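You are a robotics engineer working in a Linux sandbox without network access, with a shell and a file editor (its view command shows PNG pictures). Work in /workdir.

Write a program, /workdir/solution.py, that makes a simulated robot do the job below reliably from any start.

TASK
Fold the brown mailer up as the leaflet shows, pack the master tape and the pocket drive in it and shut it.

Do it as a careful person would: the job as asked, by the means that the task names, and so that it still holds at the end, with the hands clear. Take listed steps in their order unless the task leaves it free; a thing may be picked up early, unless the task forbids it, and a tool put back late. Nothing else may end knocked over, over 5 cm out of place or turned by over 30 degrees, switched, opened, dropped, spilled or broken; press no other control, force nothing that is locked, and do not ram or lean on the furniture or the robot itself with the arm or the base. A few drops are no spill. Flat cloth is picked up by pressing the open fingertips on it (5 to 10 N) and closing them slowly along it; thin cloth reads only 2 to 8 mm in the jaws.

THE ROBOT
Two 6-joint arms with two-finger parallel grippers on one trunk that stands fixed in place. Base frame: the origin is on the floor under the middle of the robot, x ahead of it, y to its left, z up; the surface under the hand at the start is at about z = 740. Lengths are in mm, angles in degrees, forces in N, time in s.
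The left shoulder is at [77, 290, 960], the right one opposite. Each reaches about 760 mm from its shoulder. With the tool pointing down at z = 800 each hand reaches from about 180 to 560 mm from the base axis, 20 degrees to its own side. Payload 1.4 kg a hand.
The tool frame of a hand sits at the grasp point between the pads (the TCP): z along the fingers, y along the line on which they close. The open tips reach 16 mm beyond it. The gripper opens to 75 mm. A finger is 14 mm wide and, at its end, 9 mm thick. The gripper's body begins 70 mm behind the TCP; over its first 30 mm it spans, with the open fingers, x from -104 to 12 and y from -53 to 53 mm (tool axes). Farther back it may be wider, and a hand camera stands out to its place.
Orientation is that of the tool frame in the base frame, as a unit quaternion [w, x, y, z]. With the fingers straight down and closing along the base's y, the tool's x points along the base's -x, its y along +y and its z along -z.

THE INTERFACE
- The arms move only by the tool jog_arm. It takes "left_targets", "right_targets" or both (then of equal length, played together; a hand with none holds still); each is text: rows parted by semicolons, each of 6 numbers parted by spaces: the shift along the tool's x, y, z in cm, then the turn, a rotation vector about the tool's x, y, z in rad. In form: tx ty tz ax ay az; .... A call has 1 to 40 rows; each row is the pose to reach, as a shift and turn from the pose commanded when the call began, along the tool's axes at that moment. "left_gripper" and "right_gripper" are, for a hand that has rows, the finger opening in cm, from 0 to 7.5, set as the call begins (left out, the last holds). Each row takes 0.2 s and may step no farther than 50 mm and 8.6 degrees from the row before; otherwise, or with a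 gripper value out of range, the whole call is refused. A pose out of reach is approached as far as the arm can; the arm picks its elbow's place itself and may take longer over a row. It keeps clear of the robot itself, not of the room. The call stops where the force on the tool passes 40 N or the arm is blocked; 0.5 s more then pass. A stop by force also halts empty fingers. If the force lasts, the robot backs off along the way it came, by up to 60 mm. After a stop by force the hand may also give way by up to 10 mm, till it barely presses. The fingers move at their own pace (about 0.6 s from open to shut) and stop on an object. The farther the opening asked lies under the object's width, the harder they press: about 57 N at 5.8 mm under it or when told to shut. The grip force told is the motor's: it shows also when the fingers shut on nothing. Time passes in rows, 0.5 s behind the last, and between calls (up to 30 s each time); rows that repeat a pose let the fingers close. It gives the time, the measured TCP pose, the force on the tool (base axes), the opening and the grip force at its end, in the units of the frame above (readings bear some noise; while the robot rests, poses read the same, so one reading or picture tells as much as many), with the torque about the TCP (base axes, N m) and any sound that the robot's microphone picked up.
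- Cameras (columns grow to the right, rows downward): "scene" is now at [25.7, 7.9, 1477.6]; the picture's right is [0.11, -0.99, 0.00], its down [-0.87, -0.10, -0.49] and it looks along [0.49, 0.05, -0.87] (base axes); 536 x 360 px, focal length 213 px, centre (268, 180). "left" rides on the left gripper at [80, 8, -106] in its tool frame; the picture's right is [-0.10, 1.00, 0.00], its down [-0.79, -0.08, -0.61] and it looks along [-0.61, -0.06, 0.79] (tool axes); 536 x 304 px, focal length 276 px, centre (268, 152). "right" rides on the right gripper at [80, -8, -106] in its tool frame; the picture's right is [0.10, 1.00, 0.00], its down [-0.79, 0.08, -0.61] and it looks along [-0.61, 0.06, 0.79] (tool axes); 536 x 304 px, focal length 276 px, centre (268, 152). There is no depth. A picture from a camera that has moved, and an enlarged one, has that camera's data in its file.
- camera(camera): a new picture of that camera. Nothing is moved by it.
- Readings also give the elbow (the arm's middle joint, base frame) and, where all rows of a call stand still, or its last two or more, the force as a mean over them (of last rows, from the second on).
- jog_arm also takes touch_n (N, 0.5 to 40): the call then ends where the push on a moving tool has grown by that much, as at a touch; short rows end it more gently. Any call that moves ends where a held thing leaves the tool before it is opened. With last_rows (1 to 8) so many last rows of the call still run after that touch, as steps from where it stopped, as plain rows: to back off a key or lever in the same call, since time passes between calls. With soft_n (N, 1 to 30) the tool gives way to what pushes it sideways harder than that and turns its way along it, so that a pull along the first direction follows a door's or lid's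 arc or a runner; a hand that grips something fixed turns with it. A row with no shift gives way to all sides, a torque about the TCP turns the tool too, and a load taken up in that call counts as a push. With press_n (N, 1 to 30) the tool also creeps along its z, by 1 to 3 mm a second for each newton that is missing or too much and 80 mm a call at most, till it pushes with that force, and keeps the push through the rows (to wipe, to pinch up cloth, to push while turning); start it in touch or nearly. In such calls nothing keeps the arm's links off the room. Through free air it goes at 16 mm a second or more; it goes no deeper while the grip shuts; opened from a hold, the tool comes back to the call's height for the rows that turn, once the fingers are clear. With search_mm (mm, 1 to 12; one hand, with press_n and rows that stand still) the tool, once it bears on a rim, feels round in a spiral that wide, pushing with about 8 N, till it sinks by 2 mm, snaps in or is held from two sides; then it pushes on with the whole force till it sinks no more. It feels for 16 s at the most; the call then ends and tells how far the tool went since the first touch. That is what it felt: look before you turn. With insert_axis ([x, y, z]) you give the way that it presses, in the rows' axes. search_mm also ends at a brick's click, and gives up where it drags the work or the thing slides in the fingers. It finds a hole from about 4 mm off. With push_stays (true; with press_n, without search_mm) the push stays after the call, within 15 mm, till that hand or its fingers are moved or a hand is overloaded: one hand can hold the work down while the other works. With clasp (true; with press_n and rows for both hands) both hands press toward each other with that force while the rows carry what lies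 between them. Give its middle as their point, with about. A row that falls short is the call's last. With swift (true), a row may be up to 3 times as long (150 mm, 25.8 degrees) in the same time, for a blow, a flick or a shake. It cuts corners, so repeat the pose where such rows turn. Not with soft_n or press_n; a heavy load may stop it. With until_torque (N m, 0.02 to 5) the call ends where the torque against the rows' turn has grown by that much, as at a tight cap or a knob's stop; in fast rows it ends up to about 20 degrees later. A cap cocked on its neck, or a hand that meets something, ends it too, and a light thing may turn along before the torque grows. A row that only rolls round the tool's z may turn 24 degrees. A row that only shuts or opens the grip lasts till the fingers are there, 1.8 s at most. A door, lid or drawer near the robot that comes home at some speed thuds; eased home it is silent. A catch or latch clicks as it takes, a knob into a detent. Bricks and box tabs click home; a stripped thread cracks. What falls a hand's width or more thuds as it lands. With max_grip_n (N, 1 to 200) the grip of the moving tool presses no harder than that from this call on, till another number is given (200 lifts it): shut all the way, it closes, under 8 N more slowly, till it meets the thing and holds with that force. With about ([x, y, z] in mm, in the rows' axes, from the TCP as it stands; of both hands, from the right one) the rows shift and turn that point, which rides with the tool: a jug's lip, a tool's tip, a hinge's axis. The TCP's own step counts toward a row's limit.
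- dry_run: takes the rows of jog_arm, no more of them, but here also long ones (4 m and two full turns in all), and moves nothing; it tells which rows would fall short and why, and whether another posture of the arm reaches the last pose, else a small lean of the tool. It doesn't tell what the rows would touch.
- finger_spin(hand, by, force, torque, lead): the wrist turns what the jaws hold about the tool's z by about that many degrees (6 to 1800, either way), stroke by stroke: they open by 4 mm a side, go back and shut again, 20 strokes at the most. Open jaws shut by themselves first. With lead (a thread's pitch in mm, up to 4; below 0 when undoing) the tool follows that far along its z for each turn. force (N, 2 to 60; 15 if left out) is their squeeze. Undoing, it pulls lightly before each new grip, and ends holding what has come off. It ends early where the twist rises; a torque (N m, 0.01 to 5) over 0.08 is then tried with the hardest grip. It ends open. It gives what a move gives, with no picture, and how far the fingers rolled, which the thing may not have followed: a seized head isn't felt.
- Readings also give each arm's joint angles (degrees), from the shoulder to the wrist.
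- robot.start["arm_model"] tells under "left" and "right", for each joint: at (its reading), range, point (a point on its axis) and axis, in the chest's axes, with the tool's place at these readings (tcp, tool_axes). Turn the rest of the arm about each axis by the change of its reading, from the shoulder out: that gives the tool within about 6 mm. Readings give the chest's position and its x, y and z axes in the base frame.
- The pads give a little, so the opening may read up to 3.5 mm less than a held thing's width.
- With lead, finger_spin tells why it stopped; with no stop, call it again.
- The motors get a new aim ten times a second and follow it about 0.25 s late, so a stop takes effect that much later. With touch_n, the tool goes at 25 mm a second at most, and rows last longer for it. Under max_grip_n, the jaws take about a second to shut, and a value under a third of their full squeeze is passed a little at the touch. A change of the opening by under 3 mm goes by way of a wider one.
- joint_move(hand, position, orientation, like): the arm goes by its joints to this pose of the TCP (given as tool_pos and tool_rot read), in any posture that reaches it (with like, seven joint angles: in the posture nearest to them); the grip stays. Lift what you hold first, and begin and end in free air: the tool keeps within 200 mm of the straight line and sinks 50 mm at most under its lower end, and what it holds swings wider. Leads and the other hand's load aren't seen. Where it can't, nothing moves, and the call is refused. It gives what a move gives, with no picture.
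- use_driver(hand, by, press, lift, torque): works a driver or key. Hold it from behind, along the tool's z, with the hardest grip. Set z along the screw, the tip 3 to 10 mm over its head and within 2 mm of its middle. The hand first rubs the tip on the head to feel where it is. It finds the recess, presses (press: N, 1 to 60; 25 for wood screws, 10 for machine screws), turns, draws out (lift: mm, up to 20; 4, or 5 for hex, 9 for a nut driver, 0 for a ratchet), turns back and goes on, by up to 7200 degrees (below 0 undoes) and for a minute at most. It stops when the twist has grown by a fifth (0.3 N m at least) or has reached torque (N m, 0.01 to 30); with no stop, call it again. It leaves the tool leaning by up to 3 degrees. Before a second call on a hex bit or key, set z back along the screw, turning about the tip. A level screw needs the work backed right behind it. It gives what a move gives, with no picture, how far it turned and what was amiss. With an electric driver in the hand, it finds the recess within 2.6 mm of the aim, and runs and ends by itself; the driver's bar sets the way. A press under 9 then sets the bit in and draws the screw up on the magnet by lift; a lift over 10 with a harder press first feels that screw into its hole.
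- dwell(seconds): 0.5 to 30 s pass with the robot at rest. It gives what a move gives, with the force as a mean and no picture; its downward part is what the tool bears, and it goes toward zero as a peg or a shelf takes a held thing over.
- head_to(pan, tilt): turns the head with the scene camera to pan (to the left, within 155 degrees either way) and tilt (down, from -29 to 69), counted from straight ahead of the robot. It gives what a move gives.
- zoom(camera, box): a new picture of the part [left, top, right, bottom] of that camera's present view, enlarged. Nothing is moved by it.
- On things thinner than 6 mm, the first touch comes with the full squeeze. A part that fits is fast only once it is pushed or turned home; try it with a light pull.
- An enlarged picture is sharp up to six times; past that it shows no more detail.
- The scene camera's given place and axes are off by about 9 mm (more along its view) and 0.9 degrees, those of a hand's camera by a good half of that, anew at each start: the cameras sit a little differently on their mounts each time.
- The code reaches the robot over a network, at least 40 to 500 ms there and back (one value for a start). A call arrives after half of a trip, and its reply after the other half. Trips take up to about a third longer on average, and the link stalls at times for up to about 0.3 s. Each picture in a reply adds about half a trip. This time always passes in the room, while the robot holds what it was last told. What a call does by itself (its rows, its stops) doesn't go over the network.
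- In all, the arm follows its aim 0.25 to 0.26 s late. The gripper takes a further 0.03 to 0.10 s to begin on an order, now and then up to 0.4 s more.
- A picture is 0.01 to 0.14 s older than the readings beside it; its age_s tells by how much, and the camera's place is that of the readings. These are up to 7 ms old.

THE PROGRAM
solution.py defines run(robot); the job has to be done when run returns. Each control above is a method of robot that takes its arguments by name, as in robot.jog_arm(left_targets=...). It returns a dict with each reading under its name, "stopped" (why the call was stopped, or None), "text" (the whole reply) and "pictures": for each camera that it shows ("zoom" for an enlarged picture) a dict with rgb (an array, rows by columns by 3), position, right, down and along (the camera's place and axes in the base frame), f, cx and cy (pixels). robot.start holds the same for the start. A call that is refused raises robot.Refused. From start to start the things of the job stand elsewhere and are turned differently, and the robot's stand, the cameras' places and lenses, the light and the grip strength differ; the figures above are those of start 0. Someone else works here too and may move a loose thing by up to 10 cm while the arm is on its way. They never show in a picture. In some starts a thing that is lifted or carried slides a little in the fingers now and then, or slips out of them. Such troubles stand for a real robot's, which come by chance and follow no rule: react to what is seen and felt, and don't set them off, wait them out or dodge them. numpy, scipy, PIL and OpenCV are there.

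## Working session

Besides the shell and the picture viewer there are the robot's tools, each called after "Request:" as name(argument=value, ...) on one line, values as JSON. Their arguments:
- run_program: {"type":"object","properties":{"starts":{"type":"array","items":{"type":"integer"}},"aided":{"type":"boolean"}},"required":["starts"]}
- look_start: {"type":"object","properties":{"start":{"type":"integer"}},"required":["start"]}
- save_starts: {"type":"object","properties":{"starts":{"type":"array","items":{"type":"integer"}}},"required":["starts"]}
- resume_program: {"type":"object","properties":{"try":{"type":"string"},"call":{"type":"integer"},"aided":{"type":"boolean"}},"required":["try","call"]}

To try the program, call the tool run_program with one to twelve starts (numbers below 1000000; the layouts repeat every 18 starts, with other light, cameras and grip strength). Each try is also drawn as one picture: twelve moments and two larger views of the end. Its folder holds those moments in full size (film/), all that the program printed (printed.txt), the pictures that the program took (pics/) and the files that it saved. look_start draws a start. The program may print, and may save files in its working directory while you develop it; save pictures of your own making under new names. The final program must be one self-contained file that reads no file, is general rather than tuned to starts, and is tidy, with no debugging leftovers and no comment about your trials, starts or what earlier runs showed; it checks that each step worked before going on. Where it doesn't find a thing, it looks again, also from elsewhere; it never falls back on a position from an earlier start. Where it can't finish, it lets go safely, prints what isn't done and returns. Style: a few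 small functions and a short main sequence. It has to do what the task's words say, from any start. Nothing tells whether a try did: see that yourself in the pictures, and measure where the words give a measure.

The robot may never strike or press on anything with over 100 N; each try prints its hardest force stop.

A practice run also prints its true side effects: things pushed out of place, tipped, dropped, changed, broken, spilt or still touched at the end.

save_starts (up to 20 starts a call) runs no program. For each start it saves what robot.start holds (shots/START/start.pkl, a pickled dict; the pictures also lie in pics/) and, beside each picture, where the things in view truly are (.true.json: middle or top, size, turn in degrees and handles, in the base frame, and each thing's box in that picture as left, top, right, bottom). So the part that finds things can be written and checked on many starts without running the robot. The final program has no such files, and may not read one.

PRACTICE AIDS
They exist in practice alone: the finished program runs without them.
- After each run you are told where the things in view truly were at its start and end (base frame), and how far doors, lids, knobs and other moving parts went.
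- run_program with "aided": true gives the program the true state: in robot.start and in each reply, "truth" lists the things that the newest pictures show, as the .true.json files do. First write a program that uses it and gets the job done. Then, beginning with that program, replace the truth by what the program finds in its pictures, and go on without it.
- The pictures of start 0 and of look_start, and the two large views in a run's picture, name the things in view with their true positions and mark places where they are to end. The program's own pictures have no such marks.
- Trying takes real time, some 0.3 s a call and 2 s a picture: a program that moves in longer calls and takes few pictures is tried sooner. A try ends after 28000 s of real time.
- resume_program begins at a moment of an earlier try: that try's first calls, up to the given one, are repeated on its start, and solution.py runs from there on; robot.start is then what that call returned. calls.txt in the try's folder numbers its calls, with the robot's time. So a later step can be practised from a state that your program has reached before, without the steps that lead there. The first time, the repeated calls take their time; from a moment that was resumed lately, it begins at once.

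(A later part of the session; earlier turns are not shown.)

```bash
cd /workdir; wc -l src/*.py; cat dev/mk.sh; cat dev/m17.py; cat src/p_lid.py
```

```text
  280 src/a_core.py
   96 src/b_model.py
  160 src/c_see.py
  109 src/d_table.py
  263 src/m_job.py
   62 src/n_step.py
   90 src/o_place.py
  200 src/o_things.py
  266 src/p_fold.py
  157 src/p_lid.py
  115 src/x_dev.py
 1798 total
#!/bin/bash
# usage: dev/mk.sh main.py [RUN MARK]  (development build with truth helpers; STATE = the mark of that run)
cd /workdir; (cat src/a_core.py src/b_model.py src/c_see.py src/d_table.py dev/model.py src/m_job.py src/x_dev.py src/n_step.py src/o_*.py src/p_*.py
if [ -n "$2" ]; then python3 -c "
import pickle,glob,sys
f=sorted(glob.glob('runs/$2*/marks.pkl'))[-1]; s=pickle.load(open(f,'rb'))['$3']; print('STATE =',repr(s)); print('resume',f,s[1]['calls'][1],file=sys.stderr)"; else echo "STATE = None"; fi
cat "$1") > solution.py
python3 dev/names.py
def main(job):
    clear_space(job)
    place_blank(job)
    mark(job, 'placed')
    fold_walls(job)
    pack(job)
    mark(job, 'packed')
    close_up_lid(job)
    job.hands.dwell(10); look(job); report(job, 'end', 'fw bw l tf llw rlw'); shot(job, rad=110)


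TUCKED = 112  # bent so far, the tuck flap passes the front wall and keeps most of its spring


def behind_tuck(job, angle, gap=0, push=(0, 0, 0), radius=43, give=0):
    """The waypoint that lays the right hand's front finger on the outside of the tuck flap, when the lid gives way by so many degrees."""
    frame = panel_frames({**job.angle, 'tuck flap': angle, 'lid': job.angle['lid'] + give})['tuck flap']
    R = turn(X, job.angle['lid'] * (job.angle['lid'] > 12) + np.interp(angle, [40, TUCKED], [0, -30])) @ hand(1, 55, 0, 90)
    return by_finger(1, frame((18, 212 + radius, -gap - np.interp(angle, [0, 60], [6.5, 10]))), R, 54, frame.R @ push)


def fold_tuck(job):
    """Clamps the lid high up and pushes the tuck flap over."""
    grip_panel(job, -1, 'lid', (-58, 50, 116), hand(-1, 72, 1, 90), 14)
    report(job, 'clamp', 'bw l tf llw', -1)
    holder = job.now(-1)
    job.go(-1, *[at(holder.p - 5 * Y, holder.R, (0, -force, -14)) for force in (2, 4, 4, 0)])  # a back wall that leans out would tip the mailer
    report(job, 'clamp', 'bw l tf llw', -1)
    look(job, {'back wall': (70, 100)})
    start, holder = job.angle['tuck flap'], job.now(-1)
    first = behind_tuck(job, start, 18)[0]
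    job.go(1, at(first(-85 * Z) - 70 * Y, first.R), at(first(-85 * Z), first.R), at(first.p, first.R), speed=200, grip=54)
    for part in np.split(np.r_[start + np.arange(3), np.linspace(start + 10, TUCKED + 4, 12)], 3):
        way = [behind_tuck(job, a, push=np.interp(a - start, [0, 3, 40], [2, 7, 6]) * Z) for a in part]
        job.both({1: way, -1: [at(holder.p, holder.R, -14 * Z - push * Y) for _, push in way]}, speed=45)
        report(job, 'tuck %d' % part[-1], 'bw l tf', 1, -1)
    job.hands.dwell(5)
    last = behind_tuck(job, 60, 15, radius=34)[0]
    job.go(1, behind_tuck(job, 95, radius=34), at(last.p, last.R), at(last(-60 * Z), last.R))
    report(job, 'rest', 'bw l tf', 1, -1)


def fold_wing(job, side):
    """Pushes a wing round with the front finger and pinches it flat against the lid."""
    name, R, opening = NAME[side] + ' lid wing', hand(side, 74, 0, 90), 52
    names = 'bw l tf llw rlw'
    place_tray(job, side)
    grip_panel(job, -side, 'front wall', (-side * 22, -55, 49), turn(X, 4) @ hand(-side, 62, 0, 90), 16, 86)
    report(job, 'held', names, -side)
    look(job)

    def behind(angle, gap=5, force=0):
        give = {'back wall': np.interp(force * cos(angle), [-2, 0, 2], [84, job.angle['back wall'], 91]), 'lid': 1.6 * force * cos(angle)}
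        frame = panel_frames({**job.angle, **give, name: angle})[name]
        return by_finger(side, frame((side * 113, 152, -1.5 - gap)), R, opening, force * frame.R @ Z)
    start = job.angle[name]
    first = behind(start, 22)[0]
    job.go(side, at(first(-45 * Z) - 60 * Y + 15 * Z, R), at(first(-45 * Z), R), at(first.p, R), speed=200, grip=opening)
    for part in np.split(np.r_[start + np.arange(3), np.linspace(start + 10, 135, 12)], 3):
        job.go(side, *[behind(a, force=np.interp(a - start, [0, 3, 40], [1.5, 5, 4])) for a in part], speed=45)
        report(job, 'wing %d' % part[-1], names, side, -side)
    job.go(side, at(job.now(side).p - 10 * Y, R), grip=30)
    job.hands.grip(side, 9)
    report(job, 'pinch', names, side, -side)
    job.hands.dwell(5)
    job.go(side, behind(140), behind(110), behind(90), behind(80, 12), at(behind(80, 12)[0](-60 * Z), R), grip=opening)
    report(job, 'rest', names, side, -side)


def lid_frame(job, angle):
    return panel_frames({**job.angle, 'lid': angle})['lid']


def straddle(job):
    """Pushes the tuck flap toward the lid's crease, and pinches it so against the wings.
    With a lid that hangs low the push would slide the mailer away, so then the left hand backs it."""
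    low, backing, first = job.angle['lid'] > 25, hand(-1, 50, -15, 90), behind_tuck(job, 56, 18)[0]
    if low:
        job.go(-1, at((-120, 100, 120), backing), at((-8, 85, 52), backing), at((-8, 64, 52), backing), speed=200, grip=0)
    job.go(1, at(first(-70 * Z), first.R), at(first.p, first.R), speed=200, grip=54)
    job.gripping.add(1)
    for k, part in enumerate(np.split(np.linspace(56, TUCKED - 2, 8), 2)):
        way = [behind_tuck(job, a, 0, np.interp(a, [54, 80], [0, 5.5]) * vec(0, -np.interp(a, [70, 105], [.6, 0]), 1),
                           np.interp(a, [56, 110], [42, 36]), np.interp(a, [56, 70, 110], [0, 7, 4]) * (-.5 if low else 1)) for a in part]
        job.both({1: way, -1: [at((-8, 59, 52), backing, -push[1] * Y) for _, push in way]} if low else {1: way}, speed=45)
        report(job, 'push %d' % (k + 1), 'bw l tf', 1)
    job.hands.grip(1, 32, 10)
    report(job, 'straddle', 'bw l tf', 1)
    if low:
        job.both({1: [at(job.now(1).p, job.now(1).R)], -1: [at((-8, 60, 52), backing)]})
        job.go(-1, at((-8, 85, 52), backing), at((-120, 100, 120), backing), speed=200)
        make_way(job, -1)
    look(job, {'lid': job.angle['lid'] + vec(-4, 24), 'tuck flap': (52, 120)})
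    if job.angle['tuck flap'] < 96:
        raise Failed('the tuck flap slipped from the fingers')


def swing_lid(job):
    """Carries the lid round till the tuck flap's end is behind the front wall. Gives the point of the lid that the back finger lies on."""
    start = job.angle['lid']
    grasp = lid_frame(job, start).inverse() @ job.now(1)

    def on_lid(angle):
        """The force that shuts the lid and neither tips nor slides the mailer."""
        return lid_frame(job, angle).R @ vec(0, -min(7, 2.6 / np.tan(np.radians(max(angle, 1)))), 2.6)
    job.go(1, at(job.now(1).p, job.now(1).R, on_lid(start) * (start > 12) - 7 * Z * (start <= 12)))
    report(job, 'free', 'bw l tf llw rlw', 1)
    for a, b in ((8, 24), (32, 48), (52, 58), (62, 70)):
        if b > start:
            job.go(1, *[(lid_frame(job, a) @ grasp, on_lid(a)) for a in np.linspace(max(a, start), b, 3)], speed=50)
        report(job, 'lid %d' % b, 'fw bw l tf llw rlw', 1)
    return grasp((0, -22, -4))


def tuck_in(job):
    """Swings the lid over, lets the tuck flap go behind the front wall and pushes the lid down."""
    straddle(job)
    spot, opening = swing_lid(job), 48

    def press(angle, slant, force):
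        R = turn(X, slant) @ hand(1, 50, 0, 90)
        return at(lid_frame(job, angle)(spot) + R @ (0, opening / 2 + 4, 4), R, (0, -.4, -force))
    job.go(1, at(job.now(1).p, job.now(1).R, (0, -.4, -4.5)))
    report(job, 'firm', 'fw bw l tf llw rlw', 1)
    job.gripping.remove(1)
    job.go(1, press(76, 25, 4.5), speed=40, grip=opening)
    report(job, 'open', 'fw bw l tf llw rlw', 1)
    job.go(1, press(80, 10, 4.5), press(86, -3, 6), press(92, -10, 11), speed=40)
    job.hands.dwell(6)
    report(job, 'home', 'fw bw l tf llw rlw', 1)
    job.go(1, at(job.now(1).p, job.now(1).R), at(job.now(1).p + 70 * Z, job.now(1).R), speed=40)
    job.angle.update({'back wall': 91, 'tuck flap': 88})
    report(job, 'tucked', 'fw bw l tf llw rlw', 1)


def press_home(job):
    """Presses the lid down while the other hand sets the front wall upright, so that it holds the tuck flap fast."""
    top, front = hand(1, 45, 0, 90), hand(-1, 45, 20, 90)
    job.go(1, at((30, -22, 140), top), at((-12, -22, 88), top), speed=200, grip=0)
    job.go(1, *[at((-12, -22, 64), top, -force * Z) for force in (0, 3, 7, 12)], speed=40)
    job.go(-1, at((-65, -95, 95), front), at((-20, -78, 44), front), speed=200, grip=0)
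    job.go(-1, at((-20, -63, 44), front, 4 * Y), speed=40)
    job.hands.dwell(8)
    report(job, 'upright', 'fw bw l tf llw rlw', 1, -1)
    job.go(-1, at((-20, -80, 44), front), at((-65, -95, 95), front))
    job.go(1, at(job.now(1).p, top), at(job.now(1).p + 70 * Z, top), speed=40)
    report(job, 'shut', 'fw bw l tf llw rlw', 1)


def close_up_lid(job):
    place_tray(job)
    attempt(job, 'fold the tuck flap', fold_tuck, lambda: job.angle['tuck flap'] > 20, {'tuck flap': (-20, 80)}, 3)
    job.angle['tuck flap'] = 62  # seen almost edge on, it can't be measured well
    mark(job, 'tuck')
    for side in NAME:
        wing = NAME[side] + ' lid wing'
        attempt(job, 'fold the ' + wing, lambda job: fold_wing(job, side), lambda: job.angle[wing] > 84, {wing: (0, 120)}, 4)
    mark(job, 'wings')
    place_tray(job)
    shut(job)


def shut(job):
    attempt(job, 'tuck the lid in', tuck_in, lambda: job.angle['lid'] > 72, {'lid': (0, 96)})
    attempt(job, 'press the lid home', press_home, lambda: job.angle['back wall'] + job.angle['lid'] > 179 and job.angle['front wall'] > 85,
            {'lid': (72, 96), 'front wall': (78, 94)}, 3)
```

```bash
cd /workdir; cat src/a_core.py src/n_step.py
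```

```text
"""Fold the brown mailer, pack the master tape and the pocket drive, and shut it.

Lengths are in mm, angles in degrees and forces in N. The mailer's frame has its origin on the table
under the middle of its floor, X along its length, Y toward the lid and Z up. A side is +1 (right) or -1.
"""
import re
from contextlib import suppress

import cv2
import numpy as np
from scipy.spatial.transform import Rotation

X, Y, Z = np.eye(3)
NAME = {1: 'right', -1: 'left'}
STIFFNESS = np.array([80, 80, 80, 10, 10, 10.])  # of the joints, N m per rad
FLEX = .055  # a loaded link gives way by this share of its joint's trail, and the readings don't show it
CUBE = np.mgrid[-1:2:2, -1:2:2, -1:2:2].reshape(3, -1).T
JOINTS = [0, 1, 3, 4, 5, 6]  # the third of the seven readings is no real joint
TIP = 16.  # the fingertips lie this far beyond the TCP


class Failed(Exception):
    """A step did not work and can't be put right."""


def vec(*values):
    return np.array(values, float)


def turn(axis, degrees=None):
    """The rotation about an axis, or the one given by a rotation vector in rad."""
    axis = np.asarray(axis, float)
    return cv2.Rodrigues(axis if degrees is None else axis * np.radians(degrees))[0]


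def rotvec(R):
    return Rotation.from_matrix(R).as_rotvec()


def wrap(degrees):
    return (degrees + 180) % 360 - 180


def sin(degrees):
    return np.sin(np.radians(degrees))


def cos(degrees):
    return np.cos(np.radians(degrees))


def hand(side, out=0, near=0, roll=0):
    """A hand pointing down with its camera toward the mailer's front, then rolled (camera outward)
    and leant outward and toward the front."""
    lean = turn(np.radians([near, side * out, 0]))
    return lean @ turn(Z, side * roll) @ np.array([-Y, -X, -Z]).T


class Frame:
    """A place and a rotation."""

    def __init__(self, p=(0, 0, 0), R=np.eye(3)):
        self.p, self.R = np.array(p, float), np.array(R, float)

    def __call__(self, points):
        return np.asarray(points, float) @ self.R.T + self.p

    def __matmul__(self, other):
        return Frame(self(other.p), self.R @ other.R)

    def inverse(self):
        return Frame(-self.R.T @ self.p, self.R.T)

    def toward(self, other, share):
        return Frame(self.p + (other.p - self.p) * share, self.R @ turn(rotvec(self.R.T @ other.R) * share))

    def gap(self, other):
        return np.linalg.norm(self.p - other.p), np.degrees(np.linalg.norm(rotvec(self.R.T @ other.R)))

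    @property
    def yaw(self):
        return np.degrees(np.arctan2(self.R[1, 0], self.R[0, 0]))


class Arm:
    """One arm's kinematics. Its poses are those of the point between the fingertips."""

    def __init__(self, side, reading, model):
        self.side, self.name = side, NAME[side]
        chest = Frame(reading['chest position'], np.array(reading['chest axes']).T)
        self.at = np.radians(model['at'])[JOINTS]
        self.limits = np.radians(np.add(model['range'], (.5, -.5)))[JOINTS].T
        self.limits[0, 2] = np.radians(25)  # a straight elbow might flip over
        self.points = chest(model['point'])[JOINTS]
        axes = (np.array(model['axis']) @ chest.R.T)[JOINTS]
        self.axes = axes / np.linalg.norm(axes, axis=1)[:, None]
        tool = Rotation.from_matrix(np.array(model['tool_axes']).T).as_matrix()
        self.home = chest @ Frame(model['tcp'], tool) @ Frame(TIP * Z)
        self.offset = np.zeros(6)  # from the joints' readings to their true angles
        self.shift = np.zeros(3)  # from where the arm is told to stand to where it does
        self.mount = Frame()  # from where the hand's camera is told to sit to where it does
        self.read(reading)
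        self.settle()

    def read(self, reading):
        w, x, y, z = reading[self.name + '_tool_rot']
        self.pose = Frame(reading[self.name + '_tool_pos'], Rotation.from_quat([x, y, z, w]).as_matrix()) @ Frame(TIP * Z)
        self.q = self.solve(self.pose, np.radians(reading[self.name + '_joint angles'])[JOINTS])[0]
        self.opening = reading[self.name + '_opening']

    def settle(self):
        """Takes the present pose as what the motors were last told."""
        self.sent = self.pose
        self.aim, self.push = self.true_pose(), np.zeros(3)

    def links(self, q):
        """The pose at these joint angles, and a point and the axis of each joint."""
        link, points, axes = Frame(), [], []
        for point, axis, angle in zip(self.points, self.axes, q - self.at):
            points.append(link(point))
            axes.append(link.R @ axis)
            R = turn(axis * angle)
            link = link @ Frame(point - R @ point, R)
        return link @ self.home, np.array(points), np.array(axes)

    def forward(self, q):
        """The pose and the Jacobian at these joint angles."""
        pose, points, axes = self.links(q)
        return pose, np.vstack([np.cross(axes, pose.p - points).T, axes.T])

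    def solve(self, pose, q):
        """The joint angles near q for a pose, and by how much they miss it. At a joint's limit the hand's rotation gives way first."""
        weight = vec(1, 1, 1, 40, 40, 40)
        for _ in range(40):
            now, J = self.forward(q)
            miss, J = weight * np.r_[pose.p - now.p, rotvec(pose.R @ now.R.T)], J * weight[:, None]
            for _ in range(2):
                step = np.linalg.solve(J.T @ J + (4 + 20 * np.linalg.norm(miss)) * np.eye(6), J.T @ miss)
                J = J * ~((q <= self.limits[0]) & (step < 0) | (q >= self.limits[1]) & (step > 0))
            q = np.clip(q + step, *self.limits)
            if np.abs(step).max() < 1e-4:
                break
        return q, np.linalg.norm(miss)

    def loaded(self, pose, push, q):
        """What to tell the soft joints so that they push with a force at a true pose."""
        q, miss = self.solve(Frame(-self.shift) @ pose, q)
        trail = self.forward(q)[1][:3].T @ push / 1000 / STIFFNESS
        return self.links(np.clip(q - self.offset + (1 + FLEX) * trail, *self.limits))[0], q, miss

    def trail(self):
        return self.solve(self.sent, self.q)[0] - self.q

    def force(self):
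        """The force with which the fingertips push, from how far the joints trail."""
        weight = vec(1, 1, 1, 6, 6, 6)
        lever = self.forward(self.q)[1][:3].T * weight[:, None] / 1000
        return np.linalg.lstsq(lever, STIFFNESS * self.trail() * weight, rcond=None)[0]

    def true_pose(self):
        return Frame(self.shift) @ self.links(self.q + self.offset - FLEX * self.trail())[0]

    def fingers(self):
        """Points whose hulls cover the fingers and the palm."""
        pose = self.true_pose()
        corners = (7, -6, 8), (7, 8, 8), (-12, -6, 6), (-12, 8, 6), (16, -6, -75), (16, 32, -75), (-70, -6, -60), (-70, 32, -60)
        return [pose([(x, side * (self.opening / 2 + y), z) for x, y, z in corners]) for side in NAME] \
            + [pose((-45, 0, -88) + CUBE * (60, 75, 12))]

    def parts(self):
        """Points whose hulls cover the whole arm."""
        pose, joints = self.true_pose(), self.links(self.q + self.offset)[1] + self.shift
        rods = [(joints[1], joints[2], 48), (joints[2], joints[3], 40), (joints[3], joints[4], 48),
                (joints[4], pose((-44, 0, -120)), 36), (pose((0, 0, -135)), pose((85, 0, -128)), 18)]
        return self.fingers() + [np.r_[a + CUBE * radius, b + CUBE * radius] for a, b, radius in rods]


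def at(point, R, push=(0, 0, 0)):
    """A waypoint: where the fingertips go, how the hand stands and with what force it pushes."""
    return Frame(point, R), np.array(push, float)


class Hands:
    """Moves both arms along waypoints."""

    def __init__(self, robot):
        self.robot = robot
        self.arm = {side: Arm(side, robot.start, robot.start['arm_model'][name]) for side, name in NAME.items()}
        self.clicks = 0
        self.lost = True  # whether the motors' aim may differ from what they were last told

    def note(self, reply):
        if 'left_tool_pos' in reply:
            for arm in self.arm.values():
                arm.read(reply)
        self.clicks += 'click' in reply['text']
        return reply

    def plan(self, arm, way, frame, speed):
        """Rows (told pose, meant pose, force) through the waypoints."""
        rows, q, last, last_push, told = [], arm.q, arm.aim, arm.push, arm.sent
        for pose, push in way:
            pose, push = frame @ pose, frame.R @ push
            shift, angle = last.gap(pose)
            count = max(shift / (speed / 5), angle / 6.5, np.linalg.norm(push - last_push) / 5, .1)
            for share in np.linspace(0, 1, int(np.ceil(count)) + 1)[1:]:
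                meant, force = last.toward(pose, share), last_push + (push - last_push) * share
                before, (target, q, miss) = q, arm.loaded(meant, force, q)
                self.check(arm, q, miss)
                shift, angle = told.gap(target)
                parts = int(max(shift / 42, angle / 8, np.abs(q - before).max() / .16)) + 1
                rows += [(told.toward(target, (i + 1) / parts), meant, force) for i in range(parts)]
                told = target
            last, last_push = pose, push
        return rows

    def check(self, arm, q, miss):
        if miss > 25:
            raise Failed('a pose is out of reach of the %s hand' % arm.name)

    def move(self, ways, frame=Frame(), speed=100, grip=None):
        """Takes the hands through their waypoints together."""
        rows = {side: self.plan(self.arm[side], way, frame, speed) for side, way in ways.items()}
        count = max(len(r) for r in rows.values())
        rows = {side: [r[i * len(r) // count] for i in range(count)] for side, r in rows.items()}
        first, lack = 0, 0
        while first < count:
            reply = self.jog({side: own[first:first + 40] for side, own in rows.items()}, grip)
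            short = re.search(r'row (\d+):.*short by ([\d.]+) mm', reply['text'])  # such a row is its call's last
            last = min(count, first + (int(short[1]) if short else 40))
            for side, own in rows.items():
                arm = self.arm[side]
                arm.sent, arm.aim, arm.push = own[last - 1]
            if reply['stopped']:
                return self.go_on(reply['stopped'], {side: own[first:] for side, own in rows.items()}, speed)
            first, lack = last, lack + (float(short[2]) + 1 if short else 0)
            self.lost |= lack > 0
            if lack > 20 and first < count:
                raise Failed('a move fell short')

    def jog(self, rows, grip):
        call = {}
        for side, own in rows.items():
            arm = self.arm[side]
            steps = [(arm.sent @ Frame(-TIP * Z)).inverse() @ row[0] @ Frame(-TIP * Z) for row in own]
            call[arm.name + '_targets'] = '; '.join('%.3f %.3f %.3f %.5f %.5f %.5f' % (*s.p / 10, *rotvec(s.R)) for s in steps)
            if grip is not None:
                call[arm.name + '_gripper'] = grip / 10
        return self.note(self.robot.jog_arm(**call))

    def go_on(self, why, rows, speed):
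        """After a stop both arms go slack. A move that stopped only because card slid from the fingers is taken up again."""
        ways = {side: [(arm.aim, arm.push)] for side, arm in self.arm.items()}
        for arm in self.arm.values():
            arm.settle()
        self.lost = True
        row = re.search(r'row (\d+).*left the tool', why)
        if not row:
            raise Failed('a move was stopped')
        self.move({**ways, **{side: [r[1:] for r in own[int(row[1]) - 1:]] for side, own in rows.items()}}, speed=speed)

    def grip(self, side, opening, force=200):
        """Opens or shuts the fingers while the hand stands still, and gives the opening that they come to."""
        reply = self.note(self.robot.jog_arm(**{NAME[side] + '_targets': '0 0 0 0 0 0', NAME[side] + '_gripper': opening / 10}, max_grip_n=force))
        if reply['stopped']:
            self.go_on(reply['stopped'], {}, 100)
        return self.arm[side].opening

    def dwell(self, seconds):
        self.note(self.robot.dwell(seconds=seconds))

    def recover(self):
        """Tells both arms anew where to be, in the base frame. They must be in free air."""
        for arm in self.arm.values() if self.lost else ():
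            tcp = arm.sent @ Frame(-TIP * Z)
            x, y, z, w = Rotation.from_matrix(tcp.R).as_quat().tolist()
            like = np.insert(np.degrees(arm.q), 2, 0).tolist()
            with suppress(self.robot.Refused):
                self.note(self.robot.joint_move(hand=arm.name, position=tcp.p.tolist(), orientation=[w, x, y, z], like=like))
        self.lost = False


def hold(job, side, point, R, push=(0, 0, -18)):
    """Presses shut fingertips on the card."""
    point = vec(*point, 5)
    job.go(side, at(point + 85 * Z, R), at(point + 14 * Z, R), speed=220, grip=0)
    job.go(side, at(point - 4 * Z, R), speed=60)
    job.go(side, at(job.now(side).p, R, push))


def grip_panel(job, side, name, point, R, force, angle=91):
    """Grips a panel that stands about upright, sets its wall to an angle and presses the mailer on the table by it."""
    upright = Frame(point, R)
    now = panel_frames(job.angle)[name] @ panel_frames({'front wall': angle, 'back wall': angle})[name].inverse() @ upright
    rolled = R @ turn(rotvec(R.T @ now.R) * (.3, 1, 1))  # the arm can't follow the whole slant of the lid
    job.go(side, *round_lid(job, side, Frame(now(-95 * Z), rolled)), speed=220, grip=75 if name == 'lid' else 56)
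    job.go(side, at(now.p, rolled), speed=100)
    job.gripping.add(side)
    if not 1 < job.hands.grip(side, 0) < 8:
        raise Failed('the fingers missed the ' + name)
    job.go(side, at(upright.p + (job.now(side).p - now.p) * (1, 0, 1), R, -force * Z / 2), speed=50)
    job.go(side, at(job.now(side).p, R, -force * Z))
    job.angle[name.replace('lid', 'back wall')] = angle - 1


def grip_front(job, side, x=48, out=30, force=16):
    grip_panel(job, side, 'front wall', (side * x, -51, 35), hand(side, out, -1, 90), force)


def lift_off(job, *sides, height=110):
    """Takes the load off the hands, lets go and draws them back along the fingers."""
    for side in job.gripping & set(sides):
        job.go(side, at(job.now(side).p, job.now(side).R))
        job.hands.grip(side, 45)
        job.gripping.remove(side)
        job.go(side, at(job.now(side)(-70 * Z), job.now(side).R), speed=150)
    now = {side: job.now(side) for side in sides}
    job.both({side: [at(pose.p, pose.R), at(pose(-max(0, height - pose.p[2]) * Z), pose.R)] for side, pose in now.items()}, speed=200)


def withdraw(job):
    """Lets go and takes both hands clear, even if a move is stopped on the way."""
    for _ in range(3):
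        with suppress(Failed):
            lift_off(job, *NAME)
            return make_way(job, *NAME)
    raise Failed('the hands are caught')


def attempt(job, what, step, done, unsure=None, tries=5):
    """Repeats a step till a new picture shows that it has worked. Unsure names the angles that it changes, with their ranges."""
    for _ in range(tries):
        if done():
            return
        try:
            step(job)
        except Failed as trouble:
            report(job, 'FAILED %s' % trouble, '', 1, -1)
        withdraw(job)
        look_well(job, unsure)
    if not done():
        raise Failed('could not ' + what)
```

```bash
cd /workdir; cat src/m_job.py src/b_model.py
```

```text
SHOULDER_PLATE = vec(20, 0, 850) + CUBE * (160, 400, 3)
HEAD_POSES = (0, 62), (0, 60), (8, 56), (-8, 66)


class Job:
    """The robot, and what it knows of the mailer."""

    def __init__(self, robot):
        self.robot = robot
        self.hands = Hands(robot)
        self.box = Frame((380, 0, 740), turn(Z, -90))
        self.angle = dict.fromkeys(list(PANELS)[1:], 0.)
        self.items = {}  # the frame under the middle of each item
        self.table = None
        self.gripping = set()  # the hands that grip the mailer
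        self.scene = None  # the latest whole picture of the scene camera
        self.scene_mount = Frame()  # from where that camera is told to sit to where it does
        self.views = {side: [] for side in NAME}  # the hands' views of the flat blank

    def go(self, side, *way, **options):
        return self.hands.move({side: way}, self.box, **options)

    def both(self, ways, **options):
        return self.hands.move(ways, self.box, **options)

    def now(self, side):
        return self.box.inverse() @ self.hands.arm[side].true_pose()

    def scene_picture(self, around=None):
        """A picture of the whole scene, or one enlarged to show these points."""
        if around is None:
            picture = self.scene = Picture(self.hands.note(self.robot.camera(camera='scene'))['pictures']['scene'])
        else:
            pixels, size = self.scene.project(self.scene.camera.inverse()(around)), vec(536, 360)
            half = size * np.clip(((pixels.max(axis=0) - pixels.min(axis=0)) / size).max(), 1 / 6, 1) / 2
            middle = np.clip((pixels.max(axis=0) + pixels.min(axis=0)) / 2, half, size - half)
            reply = self.robot.zoom(camera='scene', box=np.r_[middle - half, middle + half].tolist())
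            picture = Picture(self.hands.note(reply)['pictures']['zoom'])
        picture.camera = picture.camera @ self.scene_mount
        picture.block([SHOULDER_PLATE, *self.hands.arm[1].parts(), *self.hands.arm[-1].parts()])
        return picture

    def hand_picture(self, side):
        arm = self.hands.arm[side]
        picture = Picture(self.hands.note(self.robot.camera(camera=arm.name))['pictures'][arm.name])
        picture.camera = arm.true_pose() @ arm.pose.inverse() @ picture.camera @ arm.mount
        picture.block(arm.fingers() + self.hands.arm[-side].parts())
        return picture

    def panels(self, box=None, angle=None):
        return [(box or self.box) @ frame for frame in panel_frames(angle or self.angle).values()]

    def close_up(self, margin=25, changes=({},)):
        """An enlarged picture of the mailer, wide enough for it with each of these changes of its angles."""
        points = np.concatenate([self.box(corners({**self.angle, **change})) for change in changes])
        return self.scene_picture((points[:, None] + CUBE * (margin, margin, 0)).reshape(-1, 3))


def shifted(box, values):
    """The mailer's frame after a slide and a turn on the table."""
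    return box @ Frame((values[0], values[1], 0), turn(Z, values[2]))


def look_for_blank(job):
    """Finds the flat blank anywhere on the table, and gives the close-up of it."""
    job.box = find_blank(job.scene_picture(), job.box.p[2])
    picture = job.close_up()
    values, edges = fit(picture, lambda v: picture.seen(job.panels(shifted(job.box, v))), np.zeros(3), vec(20, 20, 5), (14, 8, 4, 2))
    job.box = shifted(job.box, values)
    if (edges.weight > .25).mean() < .4:
        raise Failed('the flat mailer is not to be seen')
    return picture


VIEWS = [((40, -20, 130), 15, 0, 0), ((20, 0, 80), 35, 0, 0), ((40, -20, 90), 25, 0, 75), ((70, -60, 90), 0, 25, 30), ((90, -70, 80), 0, -12, -15)]


def view_blank(job, side):
    """Notes where a hand's camera truly is, by its picture of the flat blank."""
    arm, picture = job.hands.arm[side], job.hand_picture(side)
    frames = picture.seen(job.panels())
    try:
        values = vec(0, 0, 0, *aim_camera(picture, frames))
        values, edges = fit(picture, lambda v: [nudge(v) @ f for f in frames], values, vec(15, 15, 15, 5, 5, 5), (20, 14, 10, 6, 3, 2))
    except Failed:
        return
    told = arm.true_pose().inverse() @ picture.camera @ arm.mount.inverse()
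    found = (edges.weight > .25)
    say('view', side, len(found), found.mean().round(2), values)
    if found.sum() > 70 and found.mean() > .55:
        job.views[side].append((picture, arm.q - FLEX * arm.trail(), told, job.box.inverse() @ picture.camera @ nudge(values).inverse()))


def calibrate(job):
    """Finds the errors of both arms' joints and of all three cameras' mounts from the views of the blank."""
    apex = vec(4.7, 39.9, 0) * [(1, 1, 1), (1, -1, 1)]
    tips = {}
    for side, views in job.views.items():
        if len(views) < 3:
            raise Failed('the %s hand does not see the mailer' % NAME[side])
        picture, _, told, _ = views[0]
        tips[side] = find_fingertips([view[0] for view in views], picture.project(told.inverse()(apex)))

    def misses(values):
        box, rows = shifted(Frame(values[3] * Z) @ job.box, values), []
        for side, own in zip(NAME, values[4:].reshape(2, -1)):
            offset, mount, shift = np.split(own, (6, 12))
            for picture, q, told, seen in job.views[side]:
                hand_by_eye = box @ seen @ (told @ nudge(mount)).inverse()
                gap = (Frame(shift) @ job.hands.arm[side].links(q + np.radians(offset))[0]).inverse() @ hand_by_eye
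                rows += [gap.p, 3 * np.degrees(rotvec(gap.R))]
            rows += list(2 * (picture.project((told @ nudge(mount)).inverse()(apex)) - tips[side]))
        return np.concatenate(rows)

    values, spread = np.zeros(34), np.r_[15, 15, 1.5, 2, [.6, .5, .6, 3, 2, 2, 4, 4, 6, .35, .35, .35, 12, 12, 5] * 2]
    for tolerance in (30, 8, 3):
        values = adjust(misses, values, spread, tolerance, .6)
    say('calibrated', values, 'rms', np.sqrt(np.mean(misses(values) ** 2)).round(2))
    for side, own in zip(NAME, values[4:].reshape(2, -1)):
        arm = job.hands.arm[side]
        arm.offset, arm.mount, arm.shift = np.radians(own[:6]), nudge(own[6:12]), own[12:]
        arm.aim = arm.true_pose()
    return shifted(Frame(values[3] * Z) @ job.box, values)


def learn_errors(job):
    """Shows the flat blank to both hands' cameras, and sets the arms and the scene camera right by it."""
    before = job.box
    stand = Frame(np.clip(job.box(MIDDLE), (320, -60, 0), (400, 110, 2000)), turn(Z, -90))
    job.views = {side: [] for side in NAME}
    for side in NAME:
        for point, *stance in VIEWS:
            job.hands.move({side: [at(vec(*point) * (side, 1, 1), hand(side, *stance))] * 3}, stand, speed=200, grip=75)
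            view_blank(job, side)
        make_way(job, side)
    make_way(job, *NAME, high=True)
    picture = look_for_blank(job)
    if before.gap(job.box)[0] > 3:
        raise Failed('the flat mailer does not lie still')
    frames, true_box = picture.seen(job.panels()), calibrate(job)
    edges = Edges(picture, frames)
    edges.match(frames, 2)
    job.box = true_box
    frames = picture.seen(job.panels())
    values = np.zeros(6)
    for tolerance in (30, 5, 1):
        values = adjust(lambda v: edges.misses([nudge(v) @ f for f in frames]), values, vec(7, 7, 10, .7, .7, .7), tolerance)
    job.scene_mount = job.scene_mount @ nudge(values).inverse()
    say('scene', values)


def round_lid(job, side, goal):
    """The way to a pose: over the top, if the lid stands in between."""
    now = job.now(side)
    between = job.angle['back wall'] > 30 and min(now.p[1], goal.p[1]) < 0 and max(now.p[1], goal.p[1]) > 90 and min(now.p[2], goal.p[2]) < 240
    return [at((*pose.p[:2], 245), pose.R) for pose in (now, goal) if between] + [at(goal.p, goal.R)]


def make_way(job, *sides, high=False):
    """Takes hands out of the scene camera's sight of the mailer, or high up, of the whole table."""
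    stand = job.box.inverse() @ Frame((380, 0, job.box.p[2]), turn(Z, -90))
    goals = {side: Frame((side * 275, -30, 330), hand(side, 0, 50, 15)) if high else Frame((side * 270, -70, 190), hand(side, 20, 0, 30)) for side in sides}
    job.both({side: round_lid(job, side, stand @ goal) for side, goal in goals.items()}, speed=220)
    job.hands.recover()


def survey(job):
    """Finds the blank, learns the errors of the arms and cameras, and maps the table."""
    for pan, tilt in HEAD_POSES:
        job.hands.note(job.robot.head_to(pan=pan, tilt=tilt))
        try:
            make_way(job, *NAME, high=True)
            look_for_blank(job)
            make_way(job, *NAME)
            learn_errors(job)
            job.table = Table(job.scene_picture(), job.box)
            return
        except Failed as failure:
            report(job, 'FAILED %s' % failure)
            trouble = failure
    raise trouble


def family(names):
    """The numbers of these panels and of all that hang on them."""
    names = set(names)
    for name, panel in PANELS.items():
        if panel[0] in names:
            names.add(name)
    return [i for i, name in enumerate(PANELS) if name in names]


def search_place(job, picture, unsure, reach):
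    """Slides and turns the model on the table till the panels whose angles are known lie on the picture."""
    slides = np.mgrid[-reach:reach + 1:4, -reach:reach + 1:4].reshape(2, -1).T
    best = (-1,)
    for yaw in np.arange(-(reach // 8), reach // 8 + 1) * 3:
        frames = [picture.seen(job.panels(shifted(job.box, (*slide, yaw)))) for slide in ((0, 0), (1, 0), (0, 1))]
        edges = Edges(picture, frames[0])
        edges.keep(~np.isin(edges.panel, family(unsure)))
        drift = np.stack([edges.pixels(f) - edges.pixels(frames[0]) for f in frames[1:]], axis=1)
        score = edges.score(frames[0], slides @ drift, 2.5).sum(axis=0)
        best = max(best, (score.max(), *slides[score.argmax()], yaw))
    job.box = shifted(job.box, best[1:])


def search_angle(job, picture, name, angles, unsure):
    """Tries the angles for one crease and keeps the one that suits the picture best."""
    names = name, name.replace('wall top', 'inner wall')  # the creases on both sides of a wall's narrow top bend together

    def merit(angle):
        frames = picture.seen(job.panels(angle={**job.angle, **dict.fromkeys(names, angle)}))
        edges = Edges(picture, frames)
        edges.keep(~np.isin(edges.panel, family(unsure)))
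        return (edges.score(frames, np.linspace(-2, 2, 3)[:, None] * edges.normal[:, None], 1.2).max(axis=1) - .5).sum()
    job.angle.update(dict.fromkeys(names, max(angles, key=merit)))


def look(job, unsure=None):
    """Measures the mailer's place and all its angles. Unsure gives a range for those that may have changed much."""
    unsure, known, results = unsure or {}, (job.box, job.angle), []
    for reach in 24, 112:
        picture = job.close_up(reach + 20, [{name: ends[i] for name, ends in unsure.items()} for i in (0, 1)])
        job.angle = dict(job.angle)
        try:
            results.append((measure(job, picture, unsure, reach), job.box, job.angle))
            job.fit = results[-1][0]; looked(job, picture)
        finally:
            job.box, job.angle = known
        if results[-1][0] > .7:
            break
    share, box, angle = max(results, key=lambda result: result[0])
    if share < .55:
        raise Failed('the mailer is not to be made out')
    job.box, job.angle = box, angle


def look_well(job, unsure=None):
    """Looks at the mailer; if need be again, with the hands high up and the head turned."""
    for pan, tilt in HEAD_POSES[1:]:
        with suppress(Failed):
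            return look(job, unsure)
        make_way(job, *NAME, high=True)
        job.hands.note(job.robot.head_to(pan=pan, tilt=tilt))
        job.scene_picture()
    look(job, unsure)


def measure(job, picture, unsure, reach):
    """Fits the model to a picture, and gives the share of its edges that are found."""
    search_place(job, picture, unsure, reach)
    for i, (name, (low, high)) in enumerate(unsure.items()):
        search_angle(job, picture, name, np.arange(low, high + 1, 2 if name == 'back wall' else 4), list(unsure)[i + 1:])
    names, start = list(job.angle), vec(*job.angle.values())

    def frames_for(values):
        return picture.seen(job.panels(shifted(job.box, values), dict(zip(names, start + values[3:]))))
    spread = np.r_[4, 4, 2, np.where(np.abs(start) > 3, 5., 1.5)]
    values, edges = fit(picture, frames_for, np.zeros(len(spread)), spread, (8, 5, 3))
    job.box, job.angle = shifted(job.box, values), dict(zip(names, start + values[3:]))
    return (edges.weight > .25).mean()


def flip(points, sx=1, sy=1):
    return [(x * sx, y * sy) for x, y in points]


def whole(half):
    return half + flip(half, -1)[::-1]


def blank():
    """Each panel of the mailer: its parent, a point of its crease, the crease's axis and its flat outline."""
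    ear = [(80, 55), (123, 55), (127, 59), (127, 94), (102, 109), (80, 110.4)]
    wing = [(72, 115), (79, 116), (90, 120.5), (99, 126.5), (107, 134), (116, 145), (124, 157), (124, 187.5), (72, 205.5)]
    notch = [(11 * cos(a), 11 * sin(a) - 112.3) for a in (0, 30, 60, 90)]
    panels = {'floor': (None, (0, 0), X, whole([(80, -51.5), (83.3, -51.5), (83.3, 51.5), (80, 51.5)])),
              'front wall': ('floor', (0, -51.5), -X, whole([(80, -51.5), (80, -112.3)] + notch)),
              'back wall': ('floor', (0, 51.5), X, whole([(80, 51.5), (80, 112.3)])),
              'lid': ('back wall', (0, 112.3), X, whole([(72, 112.3), (72, 212.3)])),
              'tuck flap': ('lid', (0, 212.3), X, whole([(67.5, 212.3), (67.5, 251), (65.5, 259), (60, 265), (52, 267)]))}
    for side, name in NAME.items():
        for part, parent, outline in (
                ('front ear', 'front wall', flip(ear, 1, -1)), ('back ear', 'back wall', ear), ('lid wing', 'lid', wing),
                ('outer wall', 'floor', [(83.3, -51.5), (89, -53), (144.3, -53), (144.3, 53), (89, 53), (83.3, 51.5)]),
                ('wall top', name + ' outer wall', [(144.3, -49), (151.1, -49), (151.1, 49), (144.3, 49)]),
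                ('inner wall', name + ' wall top', [(151.1, -49), (209.5, -45.5), (209.5, 45.5), (151.1, 49)])):
            panels[name + ' ' + part] = (parent, (side * outline[0][0], 0), -side * Y, flip(outline, side))
    return panels


PANELS = blank()
SLOTS = [flip([(74, -11), (78.5, -11), (78.5, 11), (74, 11)], side) for side in NAME]
GRID = vec(220, 120)  # the flat blank is drawn in half millimetres from this far left and in front of the origin


def draw_blank():
    labels = np.full((800, 880), -1, np.int16)
    for label, outline in [*enumerate(p[3] for p in PANELS.values()), *((-1, slot) for slot in SLOTS)]:
        cv2.fillPoly(labels, [np.int32((outline + GRID) * 32)], label, shift=4)
    return labels


LABELS = draw_blank()


def panel_at(flat):
    """The number of the panel at each point of the flat blank, or -1."""
    u, v = np.clip(np.nan_to_num((flat[..., :2] + GRID) * 2 + .5), 0, (879, 799)).astype(int).T
    return LABELS[v, u].T


def along_outline(outline, step):
    """Points along an outline, with their outward normals."""
    outline = np.array(outline, float)
    outline = outline if cv2.contourArea(np.float32(outline), True) > 0 else outline[::-1]
    for a, b in zip(outline, np.roll(outline, -1, axis=0)):
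        length = np.linalg.norm(b - a)
        count = round(length / step)
        for i in range(count):
            yield vec(*(a + (b - a) * (i + .5) / count), 0), vec(b[1] - a[1], a[0] - b[0], 0) / length


def panel_edges():
    """Points round the panels: their panels, places, outward normals and the panels beyond them (-1 at a cut edge)."""
    edges = [(i, p, n, panel_at(p + 1.2 * n)) for i, panel in enumerate(PANELS.values()) for p, n in along_outline(panel[3], 4)]
    edges += [(0, p, -n, -1) for slot in SLOTS for p, n in along_outline(slot, 2.2)]
    return [np.array(column) for column in zip(*edges)]


EDGE_PANEL, EDGE_POINT, EDGE_NORMAL, EDGE_BEYOND = panel_edges()
CUT = EDGE_BEYOND < 0


def panel_frames(angle):
    """For each panel, the frame that takes its flat middle plane to its place in the folded mailer."""
    frames = {None: Frame(1.5 * Z)}
    for name, (parent, point, axis, _) in PANELS.items():
        R, point = turn(axis, angle.get(name, 0)), vec(*point, 0)
        frames[name] = frames[parent] @ Frame(point - R @ point, R)
    return {name: frames[name] for name in PANELS}


def corners(angle):
    return np.concatenate([frame(np.insert(PANELS[name][3], 2, 0, axis=1)) for name, frame in panel_frames(angle).items()])


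def hidden(points, eye, frames):
    """Which of the points a panel hides from the eye."""
    behind = np.zeros(len(points), bool)
    for label, frame in enumerate(frames):
        start, end = frame.inverse()(eye), frame.inverse()(points)
        for height in (-1.2, 1.2):
            share = (start[2] - height) / (start[2] - end[:, 2] + 1e-9)
            behind |= (share > 0) & (share < 1) & (panel_at(start + share[:, None] * (end - start)) == label) \
                & ((1 - share) * np.linalg.norm(end - start, axis=1) > 1.5)
    return behind
```

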